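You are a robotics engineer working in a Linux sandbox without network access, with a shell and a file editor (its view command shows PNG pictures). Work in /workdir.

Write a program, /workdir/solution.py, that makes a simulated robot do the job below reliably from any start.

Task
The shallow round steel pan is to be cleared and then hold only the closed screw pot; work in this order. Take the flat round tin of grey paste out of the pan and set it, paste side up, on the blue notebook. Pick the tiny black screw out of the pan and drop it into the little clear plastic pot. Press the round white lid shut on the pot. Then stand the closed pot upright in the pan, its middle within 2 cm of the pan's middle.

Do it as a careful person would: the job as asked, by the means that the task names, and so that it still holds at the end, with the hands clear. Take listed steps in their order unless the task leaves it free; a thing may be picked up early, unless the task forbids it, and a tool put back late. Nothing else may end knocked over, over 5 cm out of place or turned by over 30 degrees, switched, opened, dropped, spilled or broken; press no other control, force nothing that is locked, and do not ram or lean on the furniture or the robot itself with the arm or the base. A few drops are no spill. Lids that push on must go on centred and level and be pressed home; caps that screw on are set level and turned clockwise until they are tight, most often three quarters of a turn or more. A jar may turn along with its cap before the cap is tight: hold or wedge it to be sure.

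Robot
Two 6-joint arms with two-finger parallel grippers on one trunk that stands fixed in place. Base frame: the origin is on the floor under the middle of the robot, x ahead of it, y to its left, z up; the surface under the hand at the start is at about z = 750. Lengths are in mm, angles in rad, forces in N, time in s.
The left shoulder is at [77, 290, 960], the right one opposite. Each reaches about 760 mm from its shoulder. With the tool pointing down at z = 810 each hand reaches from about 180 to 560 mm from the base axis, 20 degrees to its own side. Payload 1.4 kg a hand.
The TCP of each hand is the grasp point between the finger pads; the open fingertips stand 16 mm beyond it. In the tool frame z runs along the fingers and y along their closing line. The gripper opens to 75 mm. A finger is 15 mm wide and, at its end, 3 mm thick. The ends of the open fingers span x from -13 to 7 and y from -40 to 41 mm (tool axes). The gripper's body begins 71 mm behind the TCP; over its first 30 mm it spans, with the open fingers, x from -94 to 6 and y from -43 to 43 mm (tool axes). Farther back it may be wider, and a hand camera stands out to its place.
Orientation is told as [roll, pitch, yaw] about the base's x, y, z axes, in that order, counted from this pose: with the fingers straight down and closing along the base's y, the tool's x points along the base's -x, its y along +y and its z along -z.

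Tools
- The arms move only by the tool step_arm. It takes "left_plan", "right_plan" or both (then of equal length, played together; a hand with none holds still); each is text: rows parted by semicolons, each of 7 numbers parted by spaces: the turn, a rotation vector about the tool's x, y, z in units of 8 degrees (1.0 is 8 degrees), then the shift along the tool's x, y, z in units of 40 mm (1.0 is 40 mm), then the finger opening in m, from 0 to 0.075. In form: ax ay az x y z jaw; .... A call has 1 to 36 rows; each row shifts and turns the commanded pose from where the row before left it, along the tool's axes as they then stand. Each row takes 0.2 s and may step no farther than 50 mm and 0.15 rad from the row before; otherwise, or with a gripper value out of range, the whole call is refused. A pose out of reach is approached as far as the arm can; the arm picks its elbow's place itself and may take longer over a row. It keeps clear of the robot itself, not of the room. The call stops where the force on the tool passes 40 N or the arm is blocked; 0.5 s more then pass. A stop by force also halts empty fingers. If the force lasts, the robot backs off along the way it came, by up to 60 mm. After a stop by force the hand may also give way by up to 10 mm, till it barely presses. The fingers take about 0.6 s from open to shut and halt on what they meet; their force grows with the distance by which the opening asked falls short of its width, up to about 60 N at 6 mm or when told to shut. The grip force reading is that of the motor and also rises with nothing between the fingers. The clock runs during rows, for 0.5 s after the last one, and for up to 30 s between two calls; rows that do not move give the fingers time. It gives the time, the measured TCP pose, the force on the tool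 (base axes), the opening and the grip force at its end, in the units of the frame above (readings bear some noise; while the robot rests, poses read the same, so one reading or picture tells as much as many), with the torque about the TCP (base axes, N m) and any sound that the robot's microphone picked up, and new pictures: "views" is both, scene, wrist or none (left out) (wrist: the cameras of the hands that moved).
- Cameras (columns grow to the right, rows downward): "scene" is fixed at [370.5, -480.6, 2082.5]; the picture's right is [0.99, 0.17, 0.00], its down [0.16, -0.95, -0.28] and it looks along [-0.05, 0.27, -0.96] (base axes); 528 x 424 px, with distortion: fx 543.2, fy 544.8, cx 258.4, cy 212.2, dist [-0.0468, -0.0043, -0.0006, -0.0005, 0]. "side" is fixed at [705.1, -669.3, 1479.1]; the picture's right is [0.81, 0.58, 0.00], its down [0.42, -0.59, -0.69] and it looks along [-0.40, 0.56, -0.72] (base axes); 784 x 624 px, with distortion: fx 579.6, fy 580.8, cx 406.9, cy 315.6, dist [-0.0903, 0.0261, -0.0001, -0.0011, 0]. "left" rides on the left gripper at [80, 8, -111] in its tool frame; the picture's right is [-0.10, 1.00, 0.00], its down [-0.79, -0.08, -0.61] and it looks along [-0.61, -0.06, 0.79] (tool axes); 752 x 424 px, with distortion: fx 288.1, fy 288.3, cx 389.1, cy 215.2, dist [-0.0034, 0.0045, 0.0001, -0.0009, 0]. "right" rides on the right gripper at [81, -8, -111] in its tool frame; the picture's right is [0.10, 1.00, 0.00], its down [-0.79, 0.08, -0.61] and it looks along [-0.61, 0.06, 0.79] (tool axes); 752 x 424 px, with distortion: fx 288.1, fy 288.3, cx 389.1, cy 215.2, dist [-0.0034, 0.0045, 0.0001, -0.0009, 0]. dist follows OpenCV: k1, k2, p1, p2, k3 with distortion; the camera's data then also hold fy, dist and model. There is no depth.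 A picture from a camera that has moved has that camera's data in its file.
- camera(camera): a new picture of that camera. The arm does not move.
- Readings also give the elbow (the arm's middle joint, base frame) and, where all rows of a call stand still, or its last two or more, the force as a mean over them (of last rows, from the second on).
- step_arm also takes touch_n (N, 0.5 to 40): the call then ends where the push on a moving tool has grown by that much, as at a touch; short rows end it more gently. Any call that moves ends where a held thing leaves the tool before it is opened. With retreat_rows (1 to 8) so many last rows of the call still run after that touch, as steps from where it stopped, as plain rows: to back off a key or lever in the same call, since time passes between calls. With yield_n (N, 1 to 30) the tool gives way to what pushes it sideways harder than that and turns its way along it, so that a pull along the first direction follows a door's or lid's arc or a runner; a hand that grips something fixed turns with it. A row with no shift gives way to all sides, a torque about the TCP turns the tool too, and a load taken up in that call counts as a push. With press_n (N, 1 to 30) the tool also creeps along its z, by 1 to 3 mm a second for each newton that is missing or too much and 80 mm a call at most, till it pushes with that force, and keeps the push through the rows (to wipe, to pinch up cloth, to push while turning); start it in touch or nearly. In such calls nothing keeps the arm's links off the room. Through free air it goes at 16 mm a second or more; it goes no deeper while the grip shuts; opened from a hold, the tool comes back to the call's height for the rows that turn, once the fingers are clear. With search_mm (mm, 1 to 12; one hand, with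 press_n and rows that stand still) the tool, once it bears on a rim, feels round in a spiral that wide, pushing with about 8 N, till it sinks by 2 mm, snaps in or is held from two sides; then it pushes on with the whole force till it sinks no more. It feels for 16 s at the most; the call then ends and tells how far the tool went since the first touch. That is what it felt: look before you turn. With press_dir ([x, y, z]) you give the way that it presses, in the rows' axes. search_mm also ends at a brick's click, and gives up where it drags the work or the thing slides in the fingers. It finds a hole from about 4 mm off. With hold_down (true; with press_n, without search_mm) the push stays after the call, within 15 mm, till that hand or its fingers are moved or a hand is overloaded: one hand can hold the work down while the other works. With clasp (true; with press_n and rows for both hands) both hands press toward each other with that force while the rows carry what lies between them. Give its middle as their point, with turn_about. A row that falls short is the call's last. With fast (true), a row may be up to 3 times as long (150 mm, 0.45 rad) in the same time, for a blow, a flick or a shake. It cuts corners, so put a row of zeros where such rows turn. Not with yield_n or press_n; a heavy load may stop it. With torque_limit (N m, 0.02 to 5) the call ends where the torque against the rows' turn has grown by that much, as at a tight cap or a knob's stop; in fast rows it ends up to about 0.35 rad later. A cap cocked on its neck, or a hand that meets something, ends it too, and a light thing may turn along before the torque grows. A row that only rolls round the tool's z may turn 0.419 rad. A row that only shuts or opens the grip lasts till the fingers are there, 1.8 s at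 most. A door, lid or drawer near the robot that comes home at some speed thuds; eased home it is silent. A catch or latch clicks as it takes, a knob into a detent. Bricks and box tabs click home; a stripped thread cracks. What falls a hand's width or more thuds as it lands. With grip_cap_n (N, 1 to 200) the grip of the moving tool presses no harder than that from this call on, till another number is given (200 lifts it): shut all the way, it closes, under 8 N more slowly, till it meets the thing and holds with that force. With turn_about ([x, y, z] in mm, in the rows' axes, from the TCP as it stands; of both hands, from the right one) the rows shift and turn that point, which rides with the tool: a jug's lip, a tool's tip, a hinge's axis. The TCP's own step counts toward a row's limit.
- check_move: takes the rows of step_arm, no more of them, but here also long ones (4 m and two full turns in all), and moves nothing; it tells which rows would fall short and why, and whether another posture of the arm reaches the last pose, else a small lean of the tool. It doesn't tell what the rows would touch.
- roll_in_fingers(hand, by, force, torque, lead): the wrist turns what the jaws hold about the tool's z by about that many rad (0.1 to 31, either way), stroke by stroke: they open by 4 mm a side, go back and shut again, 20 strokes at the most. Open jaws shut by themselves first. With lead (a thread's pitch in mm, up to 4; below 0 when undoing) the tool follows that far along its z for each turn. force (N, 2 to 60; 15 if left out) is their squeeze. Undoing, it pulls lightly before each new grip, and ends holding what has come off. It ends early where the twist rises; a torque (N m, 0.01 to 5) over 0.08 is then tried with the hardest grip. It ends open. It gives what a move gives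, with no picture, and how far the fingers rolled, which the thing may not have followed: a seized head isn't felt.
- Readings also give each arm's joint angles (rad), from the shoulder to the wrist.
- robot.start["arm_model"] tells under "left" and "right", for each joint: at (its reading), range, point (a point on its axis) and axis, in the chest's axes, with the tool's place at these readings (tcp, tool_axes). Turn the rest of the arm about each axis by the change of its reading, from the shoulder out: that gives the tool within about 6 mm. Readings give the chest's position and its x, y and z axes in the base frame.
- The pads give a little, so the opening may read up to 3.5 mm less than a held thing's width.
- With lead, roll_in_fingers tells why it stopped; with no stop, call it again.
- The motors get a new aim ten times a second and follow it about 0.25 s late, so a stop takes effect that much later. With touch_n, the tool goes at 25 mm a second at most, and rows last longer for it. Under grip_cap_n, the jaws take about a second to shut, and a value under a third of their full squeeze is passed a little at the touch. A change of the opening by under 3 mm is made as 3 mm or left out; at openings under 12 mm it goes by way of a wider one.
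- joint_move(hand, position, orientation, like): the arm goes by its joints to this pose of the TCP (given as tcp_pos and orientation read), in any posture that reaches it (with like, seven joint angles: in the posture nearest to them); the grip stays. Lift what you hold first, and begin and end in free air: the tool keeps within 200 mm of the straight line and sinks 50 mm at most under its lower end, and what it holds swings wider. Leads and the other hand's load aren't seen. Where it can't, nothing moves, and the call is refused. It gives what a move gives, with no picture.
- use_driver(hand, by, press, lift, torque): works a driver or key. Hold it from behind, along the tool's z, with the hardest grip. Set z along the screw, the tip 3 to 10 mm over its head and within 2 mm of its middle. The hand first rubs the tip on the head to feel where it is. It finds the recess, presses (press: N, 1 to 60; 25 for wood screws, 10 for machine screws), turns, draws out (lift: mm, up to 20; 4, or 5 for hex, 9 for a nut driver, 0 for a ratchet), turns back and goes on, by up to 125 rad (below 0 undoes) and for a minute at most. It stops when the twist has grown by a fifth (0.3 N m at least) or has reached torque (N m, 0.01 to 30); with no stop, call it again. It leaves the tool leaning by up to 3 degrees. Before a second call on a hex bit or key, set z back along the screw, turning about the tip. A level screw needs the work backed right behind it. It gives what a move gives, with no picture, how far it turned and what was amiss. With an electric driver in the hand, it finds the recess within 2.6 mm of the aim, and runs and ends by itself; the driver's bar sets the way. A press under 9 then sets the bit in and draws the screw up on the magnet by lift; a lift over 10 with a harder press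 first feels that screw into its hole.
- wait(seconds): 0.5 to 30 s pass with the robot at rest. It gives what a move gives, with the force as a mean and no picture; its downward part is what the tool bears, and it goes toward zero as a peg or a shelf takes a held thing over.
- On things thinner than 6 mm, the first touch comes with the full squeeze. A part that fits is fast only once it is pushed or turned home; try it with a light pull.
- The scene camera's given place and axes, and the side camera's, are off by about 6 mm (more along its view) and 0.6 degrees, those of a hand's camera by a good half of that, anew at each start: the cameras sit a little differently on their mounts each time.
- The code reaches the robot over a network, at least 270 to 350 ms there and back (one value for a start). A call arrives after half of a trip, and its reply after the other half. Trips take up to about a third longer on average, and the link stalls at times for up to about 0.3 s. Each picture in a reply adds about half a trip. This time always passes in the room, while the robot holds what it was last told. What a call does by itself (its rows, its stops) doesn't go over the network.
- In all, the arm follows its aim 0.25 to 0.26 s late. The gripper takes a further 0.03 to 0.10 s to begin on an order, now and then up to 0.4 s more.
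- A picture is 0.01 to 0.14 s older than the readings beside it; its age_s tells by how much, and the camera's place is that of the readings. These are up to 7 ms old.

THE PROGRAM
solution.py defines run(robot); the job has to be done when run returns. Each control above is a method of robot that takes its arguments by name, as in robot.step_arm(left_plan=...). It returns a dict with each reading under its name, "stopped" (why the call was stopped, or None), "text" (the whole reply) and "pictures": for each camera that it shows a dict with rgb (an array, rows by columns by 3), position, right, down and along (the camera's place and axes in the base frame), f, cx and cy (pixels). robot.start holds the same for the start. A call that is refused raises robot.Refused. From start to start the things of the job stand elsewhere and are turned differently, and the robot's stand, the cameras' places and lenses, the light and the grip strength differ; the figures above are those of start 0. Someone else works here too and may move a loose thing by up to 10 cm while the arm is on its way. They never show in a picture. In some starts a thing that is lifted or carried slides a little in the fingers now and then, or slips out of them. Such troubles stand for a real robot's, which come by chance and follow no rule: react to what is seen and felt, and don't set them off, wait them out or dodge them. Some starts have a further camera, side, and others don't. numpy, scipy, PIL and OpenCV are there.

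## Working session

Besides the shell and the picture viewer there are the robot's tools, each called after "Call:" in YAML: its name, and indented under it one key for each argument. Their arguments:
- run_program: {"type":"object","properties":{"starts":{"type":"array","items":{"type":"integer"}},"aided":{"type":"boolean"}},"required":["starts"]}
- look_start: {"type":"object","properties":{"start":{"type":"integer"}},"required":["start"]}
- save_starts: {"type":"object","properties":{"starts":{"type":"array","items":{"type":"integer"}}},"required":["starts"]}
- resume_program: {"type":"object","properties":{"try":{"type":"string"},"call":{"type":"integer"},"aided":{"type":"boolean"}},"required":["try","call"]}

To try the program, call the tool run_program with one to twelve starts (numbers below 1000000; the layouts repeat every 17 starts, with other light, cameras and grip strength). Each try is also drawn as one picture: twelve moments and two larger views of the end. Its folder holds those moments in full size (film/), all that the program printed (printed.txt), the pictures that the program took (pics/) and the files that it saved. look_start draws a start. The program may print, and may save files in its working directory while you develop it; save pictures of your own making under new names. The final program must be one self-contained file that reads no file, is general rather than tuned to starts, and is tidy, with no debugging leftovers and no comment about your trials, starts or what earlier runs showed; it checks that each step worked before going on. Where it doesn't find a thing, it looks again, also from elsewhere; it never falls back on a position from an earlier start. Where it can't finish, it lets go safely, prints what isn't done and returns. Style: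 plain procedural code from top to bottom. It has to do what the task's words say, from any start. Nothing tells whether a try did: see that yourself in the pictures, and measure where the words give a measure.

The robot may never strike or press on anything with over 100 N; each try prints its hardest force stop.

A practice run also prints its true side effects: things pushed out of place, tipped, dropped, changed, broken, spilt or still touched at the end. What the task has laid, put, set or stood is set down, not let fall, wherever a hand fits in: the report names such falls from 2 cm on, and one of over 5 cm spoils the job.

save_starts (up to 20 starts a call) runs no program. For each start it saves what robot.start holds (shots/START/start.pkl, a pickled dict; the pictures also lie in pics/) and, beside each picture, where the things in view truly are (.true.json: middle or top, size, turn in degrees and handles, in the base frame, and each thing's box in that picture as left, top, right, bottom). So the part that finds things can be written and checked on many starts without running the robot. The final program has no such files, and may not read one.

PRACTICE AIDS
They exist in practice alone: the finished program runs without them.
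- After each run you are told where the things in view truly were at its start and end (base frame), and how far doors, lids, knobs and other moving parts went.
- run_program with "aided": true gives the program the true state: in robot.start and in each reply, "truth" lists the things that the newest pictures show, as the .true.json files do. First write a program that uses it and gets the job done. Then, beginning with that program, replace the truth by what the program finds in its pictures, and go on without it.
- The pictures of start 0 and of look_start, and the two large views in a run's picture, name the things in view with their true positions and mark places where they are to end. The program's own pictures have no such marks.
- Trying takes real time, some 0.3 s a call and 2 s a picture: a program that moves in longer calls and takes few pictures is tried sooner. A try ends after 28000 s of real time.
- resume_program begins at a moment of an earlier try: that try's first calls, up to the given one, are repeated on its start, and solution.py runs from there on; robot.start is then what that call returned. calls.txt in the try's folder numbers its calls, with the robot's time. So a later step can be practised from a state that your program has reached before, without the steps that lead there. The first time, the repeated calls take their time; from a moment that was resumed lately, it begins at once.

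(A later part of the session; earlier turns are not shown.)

```bash
cd /workdir; echo ---5; grep -v '^        ' runs/012_start5/trace.txt | cut -c1-200 | sed -n '34,66p'; echo ---20; grep -v '^        ' runs/012_start20/trace.txt | cut -c1-200 | head -110
```

```text
---5
 92 l shut_pot/lay_lid/come_over/visit           (212, 231) tips [469.3 289.7 789.7] lean 2 gap 36.2 | lid[468, 289, 794]/0
 94 l shut_pot/lay_lid/settle                    (209, 221) tips [468.4 295.4 782.4] lean 2 gap 36.2 | lid[467, 295, 787]/0
 96 l shut_pot/lay_lid/settle                    (185, 202) tips [467.6 297.3 773.5] lean 1 gap 36.2 | lid[466, 297, 778]/1
 98 l shut_pot/lay_lid/touch_down                (176, 195) tips [468.  297.1 766.8] lean 1 gap 36.2 | lid[466, 297, 771]/1
103 l shut_pot/press_lid/come_over/visit         (286, 303) tips [464.6 295.7 815.1] lean 6 gap 16.2 | lid[466, 297, 771]/0
105 l shut_pot/press_lid/visit                   (249, 260) tips [468.4 297.5 793.1] lean 6 gap 16.2 |
107 l shut_pot/press_lid/settle                  (223, 238) tips [470.  297.4 778.1] lean 6 gap 16.2 |
109 l shut_pot/press_lid/settle                  (229, 243) tips [474.  297.4 777.9] lean 7 gap 16.2 |
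111 l shut_pot/press_lid/settle                  (226, 248) tips [471.3 297.3 777.7] lean 6 gap 16.2 |
113 l shut_pot/press_lid/settle                  (228, 247) tips [474.9 297.2 778.4] lean 7 gap 16.2 |
115 l shut_pot/press_lid/settle                  (235, 246) tips [473.  297.2 778.6] lean 7 gap 16.2 |
117 l shut_pot/press_lid/touch_down              (223, 241) tips [472.8 297.2 773.9] lean 7 gap 16.2 |
>>>    [call 119 t=301.4] heard: snap
124 l stand_pot/take/come_over/visit             (227, 235) tips [464.7 296.5 784.8] lean 5 gap 50.2 | screw[478, 304, 756]/75 pot[480, 304, 766]/74 lid[482, 313, 768]/74
127 l stand_pot/take/come_over/lookouts          (275, 291) tips [466.9 298.  820.9] lean 3 gap 50.2 |
130 l stand_pot/take/come_over/lookouts          (252, 265) tips [494.3 297.1 819.9] lean 3 gap 50.2 |
133 l stand_pot/take/come_over/lookouts          (186, 203) tips [483.6 363.4 819.8] lean 3 gap 50.2 |
136 l stand_pot/take/come_over/lookouts          (252, 272) tips [484.7 235.2 819.2] lean 3 gap 50.2 |
139 l stand_pot/take/come_over/lookouts          (178, 200) tips [404.  367.7 821.2] lean 3 gap 50.2 |
142 l stand_pot/take/come_over/lookouts          (306, 324) tips [399.3 231.  818.3] lean 3 gap 50.2 |
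145 l stand_pot/take/come_over/lookouts          (257, 286) tips [338.9 292.4 821.1] lean 3 gap 50.2 |
148 l stand_pot/take/come_over/lookouts          (171, 217) tips [542.6 295.  818.1] lean 6 gap 50.2 |
>>> While standing the pot in the pan: the shut pot is not to be seen.
151 l stand_pot/take/come_over/visit             (287, 302) tips [478.8 300.5 820.2] lean 9 gap 50.2 |
154 l stand_pot/take/come_over/lookouts          (291, 305) tips [469.  297.1 824.1] lean 3 gap 50.2 |
157 l stand_pot/take/come_over/lookouts          (268, 283) tips [493.1 296.  819.3] lean 3 gap 50.2 |
160 l stand_pot/take/come_over/lookouts          (231, 249) tips [485.2 364.  820.8] lean 3 gap 50.2 |
163 l stand_pot/take/come_over/lookouts          (255, 276) tips [484.2 236.7 819.8] lean 3 gap 50.2 |
166 l stand_pot/take/come_over/lookouts          (232, 255) tips [402.4 366.7 819.6] lean 3 gap 50.2 |
169 l stand_pot/take/come_over/lookouts          (308, 328) tips [400.9 230.7 820.5] lean 3 gap 50.2 |
172 l stand_pot/take/come_over/lookouts          (287, 310) tips [338.  292.1 818.4] lean 3 gap 50.2 |
175 l stand_pot/take/come_over/lookouts          (193, 225) tips [540.6 294.  817.4] lean 5 gap 50.2 |
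>>> While standing the pot in the pan: the shut pot is not to be seen.
---20
  5 r move_tin/choose_arm/make_ready/sweep       (123, 193) tips [ 436.6 -158.4  906.8] lean 7 gap 74.9 | tin[400, 3, 766]/0 book[337, -263, 756]/0 screw[400, 38, 762]/0 pot[485, 252, 761]/3 pan[400, 
  7 r move_tin/choose_arm/make_ready/sweep       (227, 317) tips [ 332.  -151.7  884.8] lean 12 gap 74.9 |
 10 r move_tin/take/come_over/visit              (111, 132) tips [414.1   0.5 819.4] lean 3 gap 55.1 |
 12 r move_tin/take/visit                        (148, 163) tips [416.4   7.8 790.3] lean 3 gap 55.1 |
 14 r move_tin/take/settle                       (147, 157) tips [416.7   5.  775.8] lean 2 gap 55.1 |
 16 r move_tin/take/touch_down                   (141, 154) tips [417.6   6.3 761.2] lean 2 gap 55.1 |
 18 r move_tin/take                              (169, 178) tips [418.2   6.1 760.3] lean 2 gap 40.9 | tin[402, 3, 767]/0
>>>    [call 19 t=47.7] stopped in row 9 (right hand): the held thing left the tool; the commanded pose is now the measured one
>>> While setting the tin on the notebook: the right arm stopped: stopped in row 9 (right hand): the held thing left the tool; the commanded pose is now the measured one.
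 24 r move_tin/take/come_over/visit              (162, 177) tips [418.2   5.6 815.5] lean 3 gap 54.5 | tin[402, 3, 766]/0
 26 r move_tin/take/visit                        (164, 175) tips [419.7   4.6 794.2] lean 3 gap 54.5 |
 28 r move_tin/take/settle                       (155, 163) tips [419.1   6.3 779.5] lean 3 gap 54.5 |
 30 r move_tin/take/touch_down                   (147, 154) tips [420.4   7.4 763.3] lean 3 gap 54.5 |
 32 r move_tin/take                              (167, 181) tips [420.1   7.  762.4] lean 3 gap 40.9 | tin[404, 3, 767]/0
>>>    [call 34 t=85.5] stopped in row 9 (right hand): the held thing left the tool; the commanded pose is now the measured one
>>> While setting the tin on the notebook: the right arm stopped: stopped in row 9 (right hand): the held thing left the tool; the commanded pose is now the measured one.
 39 r move_tin/take/come_over/visit              (217, 248) tips [404.6 -65.1 817.2] lean 3 gap 54.1 | tin[395, -48, 770]/62
 41 r move_tin/take/come_over/visit              (132, 157) tips [411.9 -43.9 821.7] lean 3 gap 54.1 |
 44 r move_tin/take/come_over/lookouts           (205, 233) tips [409.1 -42.2 817.6] lean 2 gap 54.1 |
 47 r move_tin/take/come_over/lookouts           (192, 214) tips [435.8 -25.6 818.9] lean 3 gap 54.1 |
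 50 r move_tin/take/come_over/lookouts           (222, 240) tips [383.5  17.8 821.1] lean 3 gap 54.1 |
 53 r move_tin/take/come_over/lookouts           (207, 243) tips [464.8 -87.4 821.8] lean 3 gap 54.1 |
 55 r move_tin/take/come_over/visit              (135, 157) tips [413.9 -45.8 822.3] lean 3 gap 54.1 |
 57 r move_tin/take/visit                        (132, 150) tips [412.1 -44.7 781. ] lean 3 gap 54.1 |
 59 r move_tin/take/settle                       (129, 140) tips [411.3 -42.9 767.5] lean 3 gap 54.1 |
 61 r move_tin/take/touch_down                   (131, 143) tips [411.4 -48.  764.3] lean 1 gap 54.1 | tin[395, -50, 770]/66 screw[400, 35, 771]/10 pan[400, 17, 771]/10
 64 r move_tin/take/touch_down                   (128, 142) tips [411.  -48.7 762.9] lean 1 gap 54.1 | screw[400, 35, 773]/13 pan[400, 17, 773]/13
 67 r move_tin/take/touch_down                   (128, 141) tips [410.1 -48.6 755.3] lean 0 gap 54.1 | tin[395, -51, 765]/30 pan[398, 16, 780]/30
 70 r move_tin/take/touch_down                   (130, 139) tips [409.7 -48.  754.8] lean 1 gap 54.1 | tin[395, -53, 765]/28 pan[399, 18, 779]/29
 73 r move_tin/take/touch_down                   (127, 135) tips [409.7 -47.8 754. ] lean 1 gap 54.1 | tin[395, -56, 764]/25 screw[394, -17, 755]/151 pan[398, 19, 779]/29
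>>> While setting the tin on the notebook: the hand does not get down where it should.
 77 r move_tin/take/come_over/visit              (142, 158) tips [406.6 -36.3 819.1] lean 3 gap 54.1 | tin[394, -58, 756]/0 pan[400, 33, 766]/0
 79 r move_tin/take/come_over/visit              (138, 150) tips [409.3 -55.9 819.7] lean 3 gap 54.1 |
 81 r move_tin/take/visit                        (116, 130) tips [410.  -57.5 779.7] lean 3 gap 54.1 |
 83 r move_tin/take/settle                       (118, 128) tips [411.9 -55.9 770. ] lean 3 gap 54.1 | screw[384, 33, 762]/61
 85 r move_tin/take/settle                       (119, 129) tips [410.1 -57.4 769.5] lean 3 gap 54.1 |
 87 r move_tin/take/touch_down                   (103, 113) tips [411.  -56.9 753. ] lean 3 gap 54.1 |
 89 r move_tin/take                              (123, 137) tips [410.5 -57.5 750.1] lean 3 gap 40.9 | tin[395, -58, 756]/0
 93 r move_tin/come_over/visit                   (135, 164) tips [ 352.  -258.4  794.1] lean 2 gap 40.9 | tin[339, -259, 799]/1
 95 r move_tin/come_over/visit                   (130, 152) tips [ 336.8 -270.6  795.6] lean 3 gap 40.9 | tin[323, -271, 801]/1
 97 r move_tin/come_over/visit                   (132, 151) tips [ 317.8 -259.7  793.7] lean 3 gap 40.9 | tin[304, -260, 799]/1
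 99 r move_tin/set_down/settle                   (122, 135) tips [ 316.1 -257.8  771.3] lean 1 gap 40.9 | tin[303, -258, 776]/1
101 r move_tin/set_down/touch_down               (107, 121) tips [ 313.5 -258.4  763.8] lean 2 gap 40.9 | tin[300, -259, 769]/1
106 r move_tin/visit                             (163, 184) tips [ 317.1 -258.4  819.3] lean 3 gap 54.1 | tin[300, -259, 769]/0
110 l pot_screw/choose_arm/make_ready/sweep      (285, 338) tips [444.4 169.7 908.9] lean 9 gap 74.9 |
112 l pot_screw/choose_arm/make_ready/sweep      (293, 339) tips [329.8 158.  884.4] lean 12 gap 74.9 |
114 l pot_screw/find_screw/lookouts/visit        (163, 187) tips [412.7  33.  810.2] lean 2 gap 21.4 |
117 l pot_screw/find_screw/lookouts/visit        (145, 161) tips [441.4   6.  818.1] lean 6 gap 21.4 |
119 l pot_screw/visit                            (186, 211) tips [399.9  36.8 822.2] lean 3 gap 21.4 |
121 l pot_screw/visit                            (156, 167) tips [399.4  37.5 781.9] lean 3 gap 21.4 |
123 l pot_screw/settle                           (144, 154) tips [399.4  35.6 768.8] lean 3 gap 21.4 |
125 l pot_screw/touch_down                       (127, 140) tips [400.8  34.4 760.3] lean 3 gap 21.4 |
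128 l pot_screw/touch_down                       (136, 144) tips [397.4  36.7 760.2] lean 2 gap 21.4 | screw[384, 33, 762]/62
133 l pot_screw/come_over/visit                  (35, 46) tips [514.2 250.8 797.3] lean 3 gap 3.6 | screw[497, 234, 799]/63
135 l pot_screw/come_over/visit                  (74, 103) tips [503.1 268.4 791.2] lean 3 gap 3.6 | screw[487, 251, 793]/63
137 l pot_screw/settle                           (94, 114) tips [502.6 269.  774.4] lean 2 gap 3.6 | screw[486, 252, 776]/62
142 l pot_screw/find_screw/lookouts/visit        (107, 145) tips [503.9 270.6 818.3] lean 3 gap 16.5 | screw[476, 252, 756]/177
144 l pot_screw/find_screw/lookouts/visit        (103, 123) tips [533.5 266.8 819. ] lean 3 gap 16.5 |
146 l shut_pot/take/come_over/visit              (217, 251) tips [328.6 148.9 819.7] lean 4 gap 49.5 |
148 l shut_pot/take/visit                        (169, 211) tips [335.5 144.1 776.8] lean 3 gap 49.5 |
150 l shut_pot/take/settle                       (169, 199) tips [337.  143.3 762.1] lean 3 gap 49.5 |
152 l shut_pot/take/touch_down                   (161, 190) tips [337.9 142.7 749.9] lean 2 gap 49.5 |
154 l shut_pot/take                              (172, 205) tips [337.9 142.6 749.8] lean 2 gap 36.3 |
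158 l shut_pot/lay_lid/come_over/visit           (90, 115) tips [509.3 268.5 789.6] lean 2 gap 36.3 | lid[489, 251, 793]/0
160 l shut_pot/lay_lid/settle                    (87, 120) tips [504.7 270.8 780.1] lean 3 gap 36.3 | lid[484, 253, 784]/1
162 l shut_pot/lay_lid/settle                    (86, 121) tips [507.1 269.4 776.4] lean 3 gap 36.3 | lid[487, 252, 780]/1
164 l shut_pot/lay_lid/settle                    (95, 124) tips [504.4 269.3 774.4] lean 3 gap 36.3 | lid[484, 252, 778]/1
166 l shut_pot/lay_lid/touch_down                (96, 120) tips [506.3 269.1 771.3] lean 3 gap 36.3 | pot[484, 252, 761]/3 lid[486, 252, 775]/1
168 l shut_pot/lay_lid/touch_down                (100, 125) tips [506.1 269.3 770.4] lean 3 gap 36.3 | screw[476, 252, 756]/176 pot[484, 252, 761]/4 lid[486, 252, 774]/2
170 l shut_pot/lay_lid/touch_down                (103, 124) tips [506.6 269.2 770.5] lean 3 gap 36.3 | screw[476, 252, 756]/177 pot[484, 252, 761]/3
172 l shut_pot/lay_lid/touch_down                (100, 121) tips [506.7 269.2 770.3] lean 3 gap 36.3 | lid[487, 252, 774]/3
174 l shut_pot/lay_lid/touch_down                (102, 125) tips [507.6 269.2 770.2] lean 3 gap 36.3 | screw[477, 252, 756]/177 pot[485, 252, 761]/3
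>>> While pressing the lid shut: the hand does not get down where it should.
179 l free_hand/visit                            (222, 251) tips [330.7 144.8 788.6] lean 3 gap 36.3 | screw[484, 255, 756]/59 lid[313, 142, 792]/7
181 l free_hand/set_down/settle                  (170, 202) tips [335.5 144.  757.5] lean 3 gap 36.3 | lid[318, 141, 762]/8
183 l free_hand/set_down/touch_down              (171, 193) tips [335.8 143.7 750.4] lean 2 gap 36.3 | lid[318, 141, 755]/3
189 l shut_pot/take/come_over/visit              (225, 264) tips [336.4 142.8 818.4] lean 3 gap 49.5 | lid[318, 142, 754]/0
191 l shut_pot/take/visit                        (185, 210) tips [335.3 145.1 775.9] lean 3 gap 49.5 |
193 l shut_pot/take/settle                       (182, 203) tips [334.4 145.5 763.5] lean 2 gap 49.5 |
195 l shut_pot/take/touch_down                   (162, 186) tips [334.2 145.5 750. ] lean 2 gap 49.5 |
197 l shut_pot/take                              (165, 192) tips [333.7 144.6 749.8] lean 2 gap 36.3 | lid[318, 141, 754]/0
201 l shut_pot/lay_lid/come_over/visit           (102, 135) tips [509.6 270.4 793.7] lean 1 gap 35.6 | lid[491, 253, 793]/1
203 l shut_pot/lay_lid/settle                    (112, 142) tips [500.7 272.  779.5] lean 1 gap 35.6 | lid[482, 254, 779]/2
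205 l shut_pot/lay_lid/settle                    (107, 136) tips [503.6 269.7 780.4] lean 2 gap 35.6 | lid[485, 252, 780]/3
207 l shut_pot/lay_lid/settle                    (106, 135) tips [504.6 268.6 776. ] lean 2 gap 35.6 | lid[486, 251, 775]/3
209 l shut_pot/lay_lid/settle                    (113, 136) tips [504.  268.6 775.8] lean 2 gap 35.6 | pot[484, 252, 761]/4 lid[486, 251, 775]/2
211 l shut_pot/lay_lid/touch_down                (114, 132) tips [504.  268.6 775.8] lean 2 gap 35.6 | pot[484, 252, 761]/3
213 l shut_pot/lay_lid/touch_down                (111, 132) tips [503.9 268.7 775.7] lean 2 gap 35.6 |
215 l shut_pot/lay_lid/touch_down                (112, 135) tips [503.9 268.8 775.6] lean 2 gap 35.6 | lid[486, 251, 775]/1
217 l shut_pot/lay_lid/touch_down                (114, 134) tips [504.5 268.8 775.6] lean 2 gap 35.6 |
219 l shut_pot/lay_lid/touch_down                (112, 131) tips [504.6 268.8 775.5] lean 2 gap 35.6 |
>>> While pressing the lid shut: the hand does not get down where it should.
>>>    [call 221 t=556.1] stopped in row 17 (left hand): the held thing left the tool; the commanded pose is now the measured one
226 l shut_pot/take/come_over/visit              (224, 256) tips [340.6 156.1 816.5] lean 3 gap 48.8 | screw[483, 256, 756]/59 pot[484, 252, 761]/2 lid[343, 166, 754]/0
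228 l shut_pot/take/come_over/visit              (220, 244) tips [360.  167.2 820.3] lean 3 gap 48.8 |
230 l shut_pot/take/visit                        (165, 194) tips [361.8 169.8 776.1] lean 3 gap 48.8 |
232 l shut_pot/take/settle                       (164, 196) tips [360.2 169.8 761.6] lean 2 gap 48.8 |
234 l shut_pot/take/touch_down                   (144, 171) tips [359.1 169.9 749.9] lean 2 gap 48.8 |
236 l shut_pot/take                              (155, 183) tips [359.5 170.4 749.8] lean 2 gap 36.3 | lid[344, 167, 754]/0
239 l shut_pot/lay_lid/come_over/visit           (107, 140) tips [509.5 270.7 791.3] lean 1 gap 36.3 | lid[491, 253, 795]/0
241 l shut_pot/lay_lid/settle                    (118, 146) tips [500.8 272.2 779. ] lean 1 gap 36.3 | lid[483, 255, 782]/0
243 l shut_pot/lay_lid/settle                    (119, 141) tips [503.6 269.6 780.6] lean 2 gap 36.3 | lid[486, 252, 784]/1
245 l shut_pot/lay_lid/settle                    (117, 142) tips [503.4 269.9 775.5] lean 2 gap 36.3 | lid[486, 252, 779]/1
247 l shut_pot/lay_lid/settle                    (121, 140) tips [501.4 270.3 774.6] lean 2 gap 36.3 | lid[484, 253, 778]/1
249 l shut_pot/lay_lid/touch_down                (112, 134) tips [503.5 270.2 771.3] lean 2 gap 36.3 | pot[484, 252, 761]/3 lid[486, 253, 775]/1
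251 l shut_pot/lay_lid/touch_down                (112, 135) tips [503.6 270.2 771.2] lean 2 gap 36.3 |
253 l shut_pot/lay_lid/touch_down                (116, 133) tips [503.6 270.1 771.2] lean 2 gap 36.3 | lid[486, 253, 775]/0
255 l shut_pot/lay_lid/touch_down                (119, 136) tips [503.5 270.  771.1] lean 1 gap 36.3 | lid[486, 252, 775]/0
257 l shut_pot/lay_lid/touch_down                (116, 133) tips [503.5 269.9 771. ] lean 1 gap 36.3 | lid[486, 252, 775]/1
>>> While pressing the lid shut: the hand does not get down where it should.
```

View /workdir/runs/012_start24/film.png

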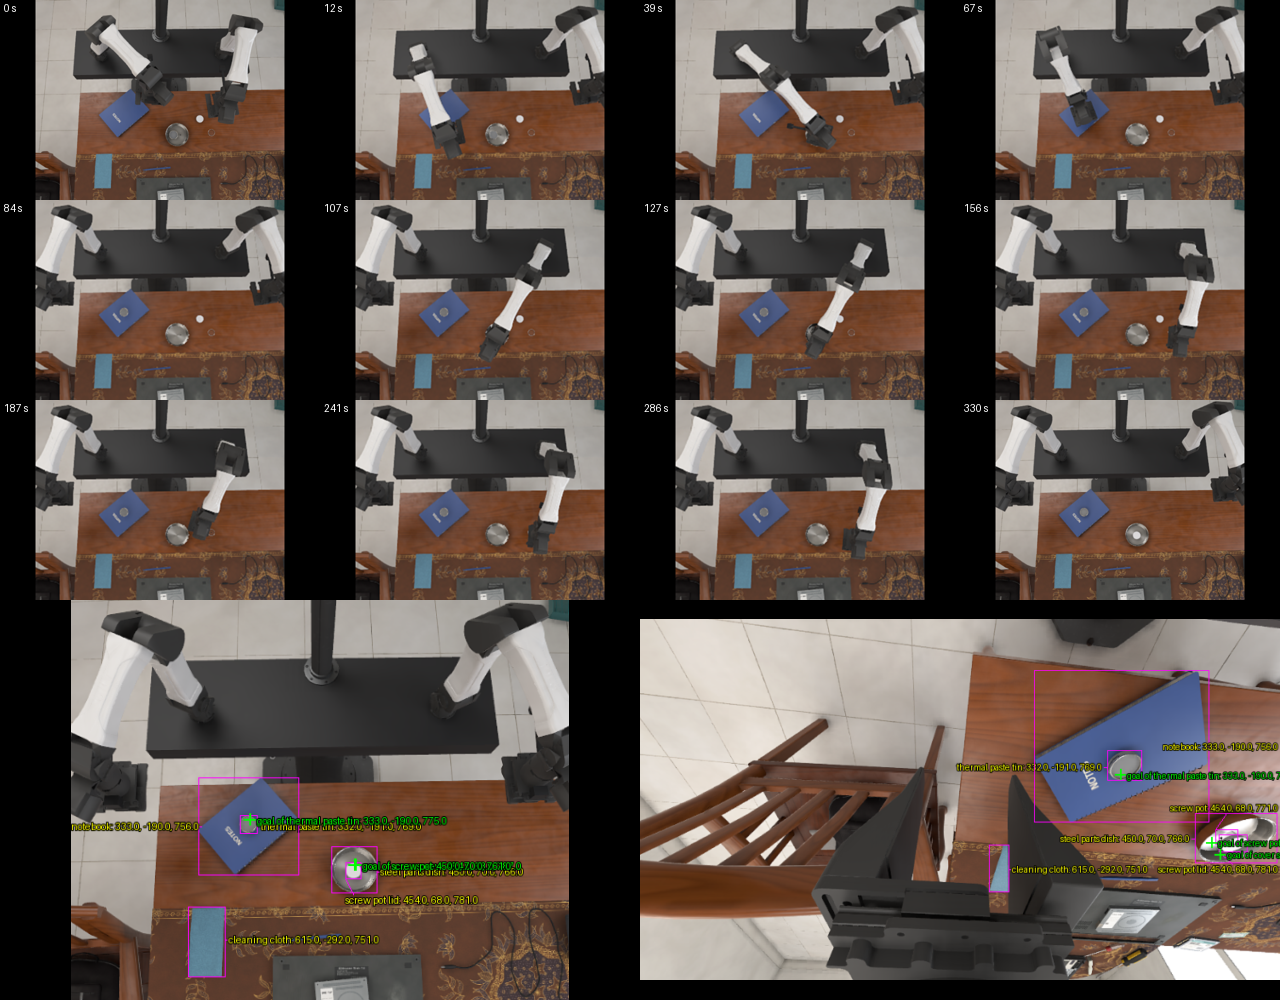

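```bash
cd /workdir && ls && wc -l src/*.py && cat src/a_core.py
```

```text
__pycache__
an1.py
an10.py
an11.py
an12.py
an13.py
an14.py
an15.py
an16.py
an17.py
an18.py
an19.py
an2.py
an3.py
an4.py
an5.py
an6.py
an7.py
an8.py
an9.py
ba.py
crops.py
dev.py
ds.py
kin.py
lib.py
mk.sh
mont.py
pics
runs
shots
solution.py
src
src_v0
start0
summ.py
t1.py
t2.py
v
vis.py
  406 src/a_core.py
  136 src/b_see.py
  452 src/c_job.py
   68 src/harness.py
   46 src/x_collect.py
   36 src/x_creep.py
  126 src/x_first.py
   65 src/x_head.py
   51 src/x_lid.py
 1386 total
"""Clear the steel pan, shut the screw into its pot and stand the pot in the pan.

The motor readings are centimetres and degrees away from the true pose of a hand, so every hand
picture is placed on a map of the table top by the grain of the wood and the pattern of the cloth.
The things and the fingertips are measured in those pictures. Lengths are in mm.
"""
import cv2
import numpy as np

TABLE = 750.0
MAP_X, MAP_Y = (170, 780), (-540, 640)
UP = np.array([0.0, 0.0, 1.0])
TOOL_DOWN = np.diag([-1.0, 1.0, -1.0])
JOINTS = [0, 1, 3, 4, 5, 6]
SIDE = {"left": 1, "right": -1}
TIP, CORNER = 17.0, 6.0  # the fingers end this far beyond the TCP, and this far to each side of it
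FRICTION = np.array([0.005, 0.016, -0.010, 0.007, 0.007, 0.007])  # play of each joint, rad


class Trouble(Exception):
    """A step could not be done."""


# ---------------------------------------------------------------- geometry

def turn(vector):
    return cv2.Rodrigues(np.asarray(vector, float))[0]


def turn_of(matrix):
    return cv2.Rodrigues(np.asarray(matrix, float))[0].ravel()


def norm(vector):
    return float(np.linalg.norm(vector))


def rotation_of(roll, pitch, yaw):
    return turn([0, 0, yaw]) @ turn([0, pitch, 0]) @ turn([roll, 0, 0]) @ TOOL_DOWN


def attitude(heading, lean):
    """Tool axes for a heading and a forward lean in degrees; the closing line stays level."""
    return rotation_of(0.0, -np.radians(lean), np.radians(heading))


def point(xy, z):
    return np.array([xy[0], xy[1], z], float)


# ---------------------------------------------------------------- arm model

def new_arm(start, hand):
    model = start["arm_model"][hand]
    chest, origin = turn(turn_of(np.array(start["chest axes"]).T)), np.array(start["chest position"])
    axes = np.array(model["axis"])[JOINTS] @ chest.T
    limits = np.array(model["range"])[JOINTS] + [0.04, -0.04]
    limits[2, 0] = 0.4  # never a stretched elbow
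    arm = {"hand": hand, "at": np.array(model["at"])[JOINTS], "limits": limits,
           "points": np.array(model["point"])[JOINTS] @ chest.T + origin,
           "axes": axes / np.linalg.norm(axes, axis=1)[:, None],
           "tcp": chest @ model["tcp"] + origin,
           "tool": turn(turn_of(chest @ np.array(model["tool_axes"]).T)),
           "bias": np.zeros(6), "jaw": 75.0, "mount": np.zeros(3), "error": (np.zeros(3), np.zeros(3)),
           "placed": False, "ready": False, "parked": False, "adrift": False, "snapped": False, "load": None}
    take_reading(arm, start)
    (pos, rot), arm["aim"] = arm["read"], arm["q"]
    view = new_view(start["pictures"][hand])
    arm["camera"] = (rot.T @ (view["centre"] - pos), rot.T @ view["axes"])
    return arm


def forward(arm, q):
    """Position, axes and Jacobian of the tool at the joint angles q."""
    rot, shift, points, axes = np.eye(3), np.zeros(3), [], []
    for origin, axis, angle in zip(arm["points"], arm["axes"], q - arm["at"]):
        points.append(rot @ origin + shift)
        axes.append(rot @ axis)
        step = turn(axis * angle)
        shift, rot = shift + rot @ (origin - step @ origin), rot @ step
    pos, axes = rot @ arm["tcp"] + shift, np.array(axes)
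    return pos, rot @ arm["tool"], np.vstack([np.cross(axes, pos - points).T, axes.T])


def inverse(arm, pos, rot, q, slack=0.0):
    """Joint angles nearest to a pose, and how far they miss it; the lean gives way first."""
    low, high = arm["limits"][:, 0] + slack, arm["limits"][:, 1] - slack
    weight = np.array([1, 1, 1, 60, 60, 60.0])
    for _ in range(40):
        here, axes, jacobian = forward(arm, q)
        miss = weight * np.r_[pos - here, turn_of(rot @ axes.T)]
        jacobian = jacobian * weight[:, None]
        for _ in range(3):
            step = np.linalg.solve(jacobian.T @ jacobian + 30 * np.eye(6), jacobian.T @ miss)
            barred = ((q <= low) & (step < 0)) | ((q >= high) & (step > 0))
            if not barred.any():
                break
            jacobian[:, barred] = 0
        q = np.clip(q + step * min(1.0, 0.3 / max(np.abs(step).max(), 1e-9)), low, high)
        if np.abs(step).max() < 2e-5:
            break
    return q, norm(miss)


def take_reading(arm, reply):
    hand = arm["hand"]
    arm["read"] = (np.array(reply[hand + "_tcp_pos"]), rotation_of(*reply[hand + "_orientation"]))
    arm["q"] = inverse(arm, *arm["read"], np.array(reply[hand + "_joint angles"])[JOINTS], -0.3)[0]
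    arm["gap"] = reply[hand + "_finger_gap"]
    arm["snapped"] |= any(sound in str(reply.get("heard")) for sound in ("snap", "click"))


def swing(arm, pos):
    """Axes of the upright plane in which the arm reaches for pos."""
    out = pos - arm["points"][0]
    return turn([0, 0, np.arctan2(out[1], out[0])])


def to_true(arm, pos, rot):
    """Where the hand truly is at a read pose, by the error that its last picture showed."""
    plane = swing(arm, pos)
    return pos + plane @ arm["error"][0], turn(plane @ arm["error"][1]) @ rot


def to_read(arm, pos, rot):
    plane = swing(arm, pos - swing(arm, pos) @ arm["error"][0])
    return pos - plane @ arm["error"][0], turn(-plane @ arm["error"][1]) @ rot


def pose(arm):
    return to_true(arm, *arm["read"])


def tip_offset(rot):
    """From the TCP to the middle between the fingertips, at the height of their lowest corner."""
    return rot[:, 2] * TIP - UP * CORNER * abs(rot[2, 0])


def tips(arm):
    pos, rot = pose(arm)
    return pos + tip_offset(rot)


# ---------------------------------------------------------------- motion

def row(before, after, jaw):
    spin = np.degrees(turn_of(before[1].T @ after[1])) / 8
    shift = before[1].T @ (after[0] - before[0]) / 40
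    return " ".join("%.5f" % v for v in (*spin, *shift, jaw / 1000))


def play(robot, arm, aims, **options):
    """Lead the arm through a list of joint aims."""
    steps = [arm["aim"]]
    for aim in aims:
        (here, axes, _), (pos, rot, _) = forward(arm, steps[-1]), forward(arm, aim)
        parts = 1 + int(max(norm(pos - here) / 44, norm(turn_of(rot @ axes.T)) / 0.13))
        steps += list(np.linspace(steps[-1], aim, parts + 1)[1:])
    for first in range(0, len(steps) - 1, 36):
        part = steps[first:first + 37]
        poses = [forward(arm, q)[:2] for q in part]
        rows = [row(before, after, arm["jaw"]) for before, after in zip(poses, poses[1:])]
        reply = robot.step_arm(**{arm["hand"] + "_plan": "; ".join(rows)}, views="none", **options)
        take_reading(arm, reply)
        stopped = reply["stopped"] or ("out of reach" if "out of reach" in reply["text"] else None)
        arm["aim"] = part[-1]
        if stopped or "press_n" in options:
            arm["aim"], arm["adrift"] = arm["q"], True
        if stopped:
            raise Trouble("the %s arm stopped: %s" % (arm["hand"], stopped))


def way_to(arm, tip, rot, stride):
    """Joint angles along the straight way that takes the fingertips to a true place."""
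    here, axes = arm["read"]
    pos, rot = to_read(arm, np.asarray(tip, float) - tip_offset(rot), rot)
    spin = turn_of(rot @ axes.T)
    count = int(np.ceil(max(norm(pos - here) / stride, norm(spin) / 0.08, 3)))
    way = [arm["q"]]
    for share in np.arange(1, count + 1) / count:
        way.append(inverse(arm, here + share * (pos - here), turn(share * spin) @ axes, way[-1])[0])
    return np.array(way)


def led(arm, way):
    """Aims for a way, in which each moving joint is led by as much as its friction holds it back."""
    leads = arm["bias"] + np.abs(FRICTION) * 0.8 * np.tanh(np.diff(way, axis=0) / 0.0005)
    take_up = np.linspace(arm["aim"], way[0] + leads[0], 4)[1:]
    return [*take_up, *(way[1:] + leads), way[-1] + leads[-1]]


def move(robot, arm, tip, rot, stride=25.0):
    """Take the fingertips straight to a place."""
    play(robot, arm, led(arm, way_to(arm, tip, rot, stride)))


def move_exactly(robot, arm, tip, rot, stride=25.0):
    """Move, then let a dying to and fro shake off the friction; what is left over is sag."""
    way = way_to(arm, tip, rot, stride)
    middle = way[-1] + arm["bias"]
    shaking = [middle + FRICTION * (2 - k / 4) * (-1) ** k for k in range(8) for _ in range(2)]
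    play(robot, arm, led(arm, way) + shaking + [middle])
    if arm["adrift"]:
        arm["aim"], arm["adrift"] = arm["q"] + arm["bias"], False
    else:
        arm["bias"] = np.clip(arm["bias"] + 0.6 * (way[-1] - arm["q"]), -0.05, 0.05)


def inch(robot, arm, tip, rot):
    """A short slow move with as few of the heavy joints as will do, for they stick the most."""
    (_, axes), jacobian = pose(arm), forward(arm, arm["q"])[2]
    lever = np.vstack([jacobian[:3] + np.cross(jacobian[3:].T, tip_offset(axes)).T, 12 * jacobian[3:]])
    miss = np.r_[tip - tips(arm), 12 * turn_of(rot @ axes.T)]
    for joints in ([3, 4], [1, 3, 4], [0, 1, 3, 4, 5], [0, 1, 2, 3, 4, 5]):
        need = np.zeros(6)
        need[joints] = np.linalg.lstsq(lever[:, joints], miss, rcond=None)[0]
        left = miss - lever @ need
        if abs(left[2]) < 0.9 and norm(left[3:]) < 12 * np.radians(2.0):
            break
    play(robot, arm, led(arm, np.linspace(arm["q"], arm["q"] + need, 4 + int(norm(miss[:3]) / 3))))


def grip(robot, arm, jaw, **options):
    arm["jaw"] = jaw
    play(robot, arm, [arm["aim"]] * 4, **options)


# ---------------------------------------------------------------- cameras

def new_view(picture):
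    return {"rgb": picture["rgb"], "centre": np.array(picture["position"], float),
            "axes": turn(turn_of(np.array([picture["right"], picture["down"], picture["along"]]).T)),
            "lens": np.array([[picture["f"], 0, picture["cx"]],
                              [0, picture.get("fy", picture["f"]), picture["cy"]], [0, 0, 1.0]]),
            "dist": np.array(picture.get("dist", np.zeros(5)), float),
            "free": np.ones(picture["rgb"].shape[:2], np.uint8)}


def project(view, points):
    """Pixels of points; those behind the camera or far to its side land outside the picture."""
    local = ((np.asarray(points) - view["centre"]) @ view["axes"]).astype(np.float32)
    depth = np.maximum(local[..., 2], 1e-3)
    x, y = local[..., 0] / depth, local[..., 1] / depth
    k1, k2, p1, p2, k3 = view["dist"].tolist()
    r2 = np.minimum(x * x + y * y, 3.0)
    bend = 1 + r2 * (k1 + r2 * (k2 + r2 * k3))
    x, y = np.clip(x, -9, 9), np.clip(y, -9, 9)
    (fx, _, cx), (_, fy, cy) = view["lens"][:2].tolist()
    return np.stack([fx * (x * bend + 2 * p1 * x * y + p2 * (r2 + 2 * x * x)) + cx,
                     fy * (y * bend + 2 * p2 * x * y + p1 * (r2 + 2 * y * y)) + cy], -1)


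def rays(view, pixels):
    flat = cv2.undistortPoints(np.asarray(pixels, float).reshape(-1, 1, 2), view["lens"], view["dist"])
    return np.c_[flat.reshape(-1, 2), np.ones(len(flat))] @ view["axes"].T


def sample(image, pixels):
    return cv2.remap(image, pixels[..., 0], pixels[..., 1], cv2.INTER_LINEAR)


def level_grid(xs, ys, z):
    x, y = np.meshgrid(xs, ys, indexing="ij")
    return np.stack([x, y, np.full(x.shape, z)], -1)


def blur(image, sigma, mask=None):
    if mask is None:
        return cv2.GaussianBlur(image, (0, 0), sigma)
    return blur(image * mask, sigma) / np.maximum(blur(mask, sigma), 1e-3)


def hide(view, points):
    cv2.fillConvexPoly(view["free"], cv2.convexHull(project(view, points).astype(np.int32)), 0)


def hide_gripper(view, arm):
    """Mark the parts of a hand picture that the gripper itself fills."""
    pos, rot = arm["read"]
    finger = np.array([(9, -2, 19), (9, 5, 19), (-8, -2, 18), (12, 25, -45), (12, 28, -70), (12, 9, -92),
                       (12, -2, -92), (-60, -2, -55)]) + [0, arm["gap"] / 2, 0]
    body = np.array([(x, y, z) for y in (-38, 38) for x, z in ((18, -69), (22, -105))])
    for shape in (finger, finger * [1, -1, 1], body):
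        hide(view, (shape + arm["mount"]) @ rot.T + pos)


# ---------------------------------------------------------------- map of the table top

def read_table(view):
    """Add to a view which of its pixels show bare wood or cloth, and their brightness."""
    red, green, blue = cv2.split(blur(view["rgb"].astype(np.float32), 1.2))
    bare = (red > 1.12 * blue + 4) & (red > 1.02 * green) & (view["free"] > 0)
    bare &= red > 0.45 * (np.median(red[bare]) if bare.any() else 255)
    view["bare"] = cv2.erode(bare.astype(np.uint8), np.ones((5, 5), np.uint8), borderValue=0)
    view["light"] = blur(np.log(view["rgb"][..., :2].sum(2, dtype=np.float32) + 20), 0.7)


def grain(view, cell=1.0, border=0):
    """The pattern of the table top as seen from above, and how much each place of it counts."""
    grid = level_grid(*(np.arange(low - border, high + border, cell) for low, high in (MAP_X, MAP_Y)), TABLE)
    pixels = project(view, grid)
    depth = (grid - view["centre"]) @ view["axes"][:, 2]
    coarse = (depth ** 2 / view["lens"][0, 0] / (view["centre"][2] - TABLE)).astype(np.float32)
    mask = ((sample(view["bare"], pixels) > 0) & (coarse < 3.5)).astype(np.float32)
    light = sample(view["light"], pixels)
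    return (blur(light, 1.0, mask) - blur(light, 4.0, mask)) * mask, mask / np.maximum(coarse, 0.8) ** 4


def add_to_map(table, view):
    pattern, weight = grain(view)
    table["sum"] = table.get("sum", 0) + pattern * weight
    table["weight"] = table.get("weight", 0) + weight


def match_patches(table, view, reach, half=16, stride=18):
    """Rays of the view, the places of the map that they meet and how well each place is pinned."""
    pattern, weight = grain(view)
    known = table["sum"] / np.maximum(table["weight"], 1e-9)
    cover = cv2.blur(((weight > 0) & (table["weight"] > 0)).astype(np.float32), (2 * half + 1,) * 2)
    edge, found = half + reach, []
    for i in range(edge, pattern.shape[0] - edge, stride):
        for j in range(edge, pattern.shape[1] - edge, stride):
            if cover[i, j] < 0.85 or weight[i, j] == 0:
                continue
            score = cv2.matchTemplate(known[i - edge:i + edge + 1, j - edge:j + edge + 1],
                                      pattern[i - half:i + half + 1, j - half:j + half + 1], cv2.TM_CCOEFF_NORMED)
            a, b = np.unravel_index(score.argmax(), score.shape)
            if score[a, b] < 0.5 or min(a, b) == 0 or max(a, b) == 2 * reach:
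                continue
            s = score[a - 1:a + 2, b - 1:b + 2].astype(float)
            twist = (s[2, 2] + s[0, 0] - s[0, 2] - s[2, 0]) / 4
            sharp, ways = np.linalg.eigh([[2 * s[1, 1] - s[2, 1] - s[0, 1], -twist],
                                          [-twist, 2 * s[1, 1] - s[1, 2] - s[1, 0]]])
            sharp = np.maximum(sharp, 0)
            fine = ways @ np.clip(ways.T @ [s[2, 1] - s[0, 1], s[1, 2] - s[1, 0]] / 2 / (sharp + 1e-3), -1, 1)
            pin = (ways * np.sqrt(np.maximum(sharp - 0.1 * sharp[1], 0) * 25 / (1.05 - s[1, 1]))).T
            seen = np.array([MAP_X[0] + i, MAP_Y[0] + j])
            found.append(np.r_[(point(seen, TABLE) - view["centre"]) @ view["axes"],
                               seen + [a - reach, b - reach] + fine, pin.ravel() * min(weight[i, j], 1) ** 0.25])
    found = np.array(found).reshape(-1, 9)
    return found[:, :3], found[:, 3:5], found[:, 5:].reshape(-1, 2, 2)


def fit_view(view, matches, guess, reach):
    """Move the camera till its rays meet their places. Returns how many of them do."""
    local, places, pins = matches
    for step in range(12):
        ray = local @ view["axes"].T
        ray *= ((TABLE - view["centre"][2]) / ray[:, 2])[:, None]
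        miss = np.einsum("nij,nj->ni", pins, (view["centre"] + ray)[:, :2] - places)
        slide = np.zeros((len(ray), 2, 3))
        slide[:, 0, 0] = slide[:, 1, 1] = 1
        slide[:, :, 2] = -ray[:, :2] / ray[:, 2:]
        size = np.linalg.norm(miss, axis=1)
        trust = 1 / (1 + (size / max(1.5, 2 * reach * 0.7 ** step)) ** 2)
        jacobian = (pins @ np.concatenate([slide, np.cross(ray[:, None], slide)], 2) * trust[:, None, None]).reshape(-1, 6)
        stiff = np.repeat([1 / 6.0, 1 / 0.02], 3) ** 2
        off = np.r_[view["centre"] - guess[0], turn_of(view["axes"] @ guess[1].T)]
        change = np.linalg.solve(jacobian.T @ jacobian + np.diag(stiff),
                                 -jacobian.T @ (miss * trust[:, None]).ravel() - stiff * off)
        view["centre"], view["axes"] = view["centre"] + change[:3], turn(change[3:]) @ view["axes"]
    return int((size < 1.2).sum())


def place_roughly(table, view, pivot):
    """Try every likely lean and shift of the camera against the overhead picture."""
    known, best = np.tanh(12 * grain(table["scene"], 4.0, 40)[0]), (-1.0,)
    centre, axes = view["centre"], view["axes"]
    for spin in np.radians(np.mgrid[-9:10:3, -9:10:3, -6:7:3].reshape(3, -1).T):
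        view["centre"], view["axes"] = pivot + turn(spin) @ (centre - pivot), turn(spin) @ axes
        seen = np.tanh(12 * grain(view, 4.0)[0])
        score = cv2.matchTemplate(known, seen, cv2.TM_CCORR) / max(norm(seen), 1.0)
        if score.max() > best[0]:
            shift = 4.0 * np.array(np.unravel_index(score.argmax(), score.shape)) - 40
            best = (score.max(), view["centre"] + point(shift, 0), view["axes"])
    view["centre"], view["axes"] = best[1:]


def look(robot, table, arm):
    """A hand picture with the camera's true place; it also renews the arm's error."""
    view = new_view(robot.camera(camera=arm["hand"])["pictures"][arm["hand"]])
    offset, aim = arm["camera"]
    rot = view["axes"] @ aim.T
    pos = view["centre"] - rot @ offset
    arm["read"], offset = (pos, rot), (offset - arm["mount"]) * np.median(table["scales"] or [1.0])
    hide_gripper(view, arm)
    read_table(view)
    true_pos, true_rot = pose(arm)
    expected = (true_pos + true_rot @ offset, true_rot @ aim)
    for rough in (False, True) if arm["placed"] else (True,):
        view["centre"], view["axes"] = expected
        if rough:
            place_roughly(table, view, true_pos)
        for reach in (20, 8, 4) if rough else (12, 4):
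            matches = match_patches(table, view, reach)
            agree = fit_view(view, matches, (view["centre"], view["axes"]), reach)
        view["placed"] = agree >= max(35, 0.6 * len(matches[0]))
        view["agree"] = (agree, len(matches[0]))
        if view["placed"]:
            plane, true_rot = swing(arm, pos), view["axes"] @ aim.T
            arm["error"] = (plane.T @ (view["centre"] - true_rot @ offset - pos), plane.T @ turn_of(true_rot @ rot.T))
            arm["placed"] = True
            add_to_map(table, view)
            return view
    view["centre"], view["axes"] = expected
    return view
```

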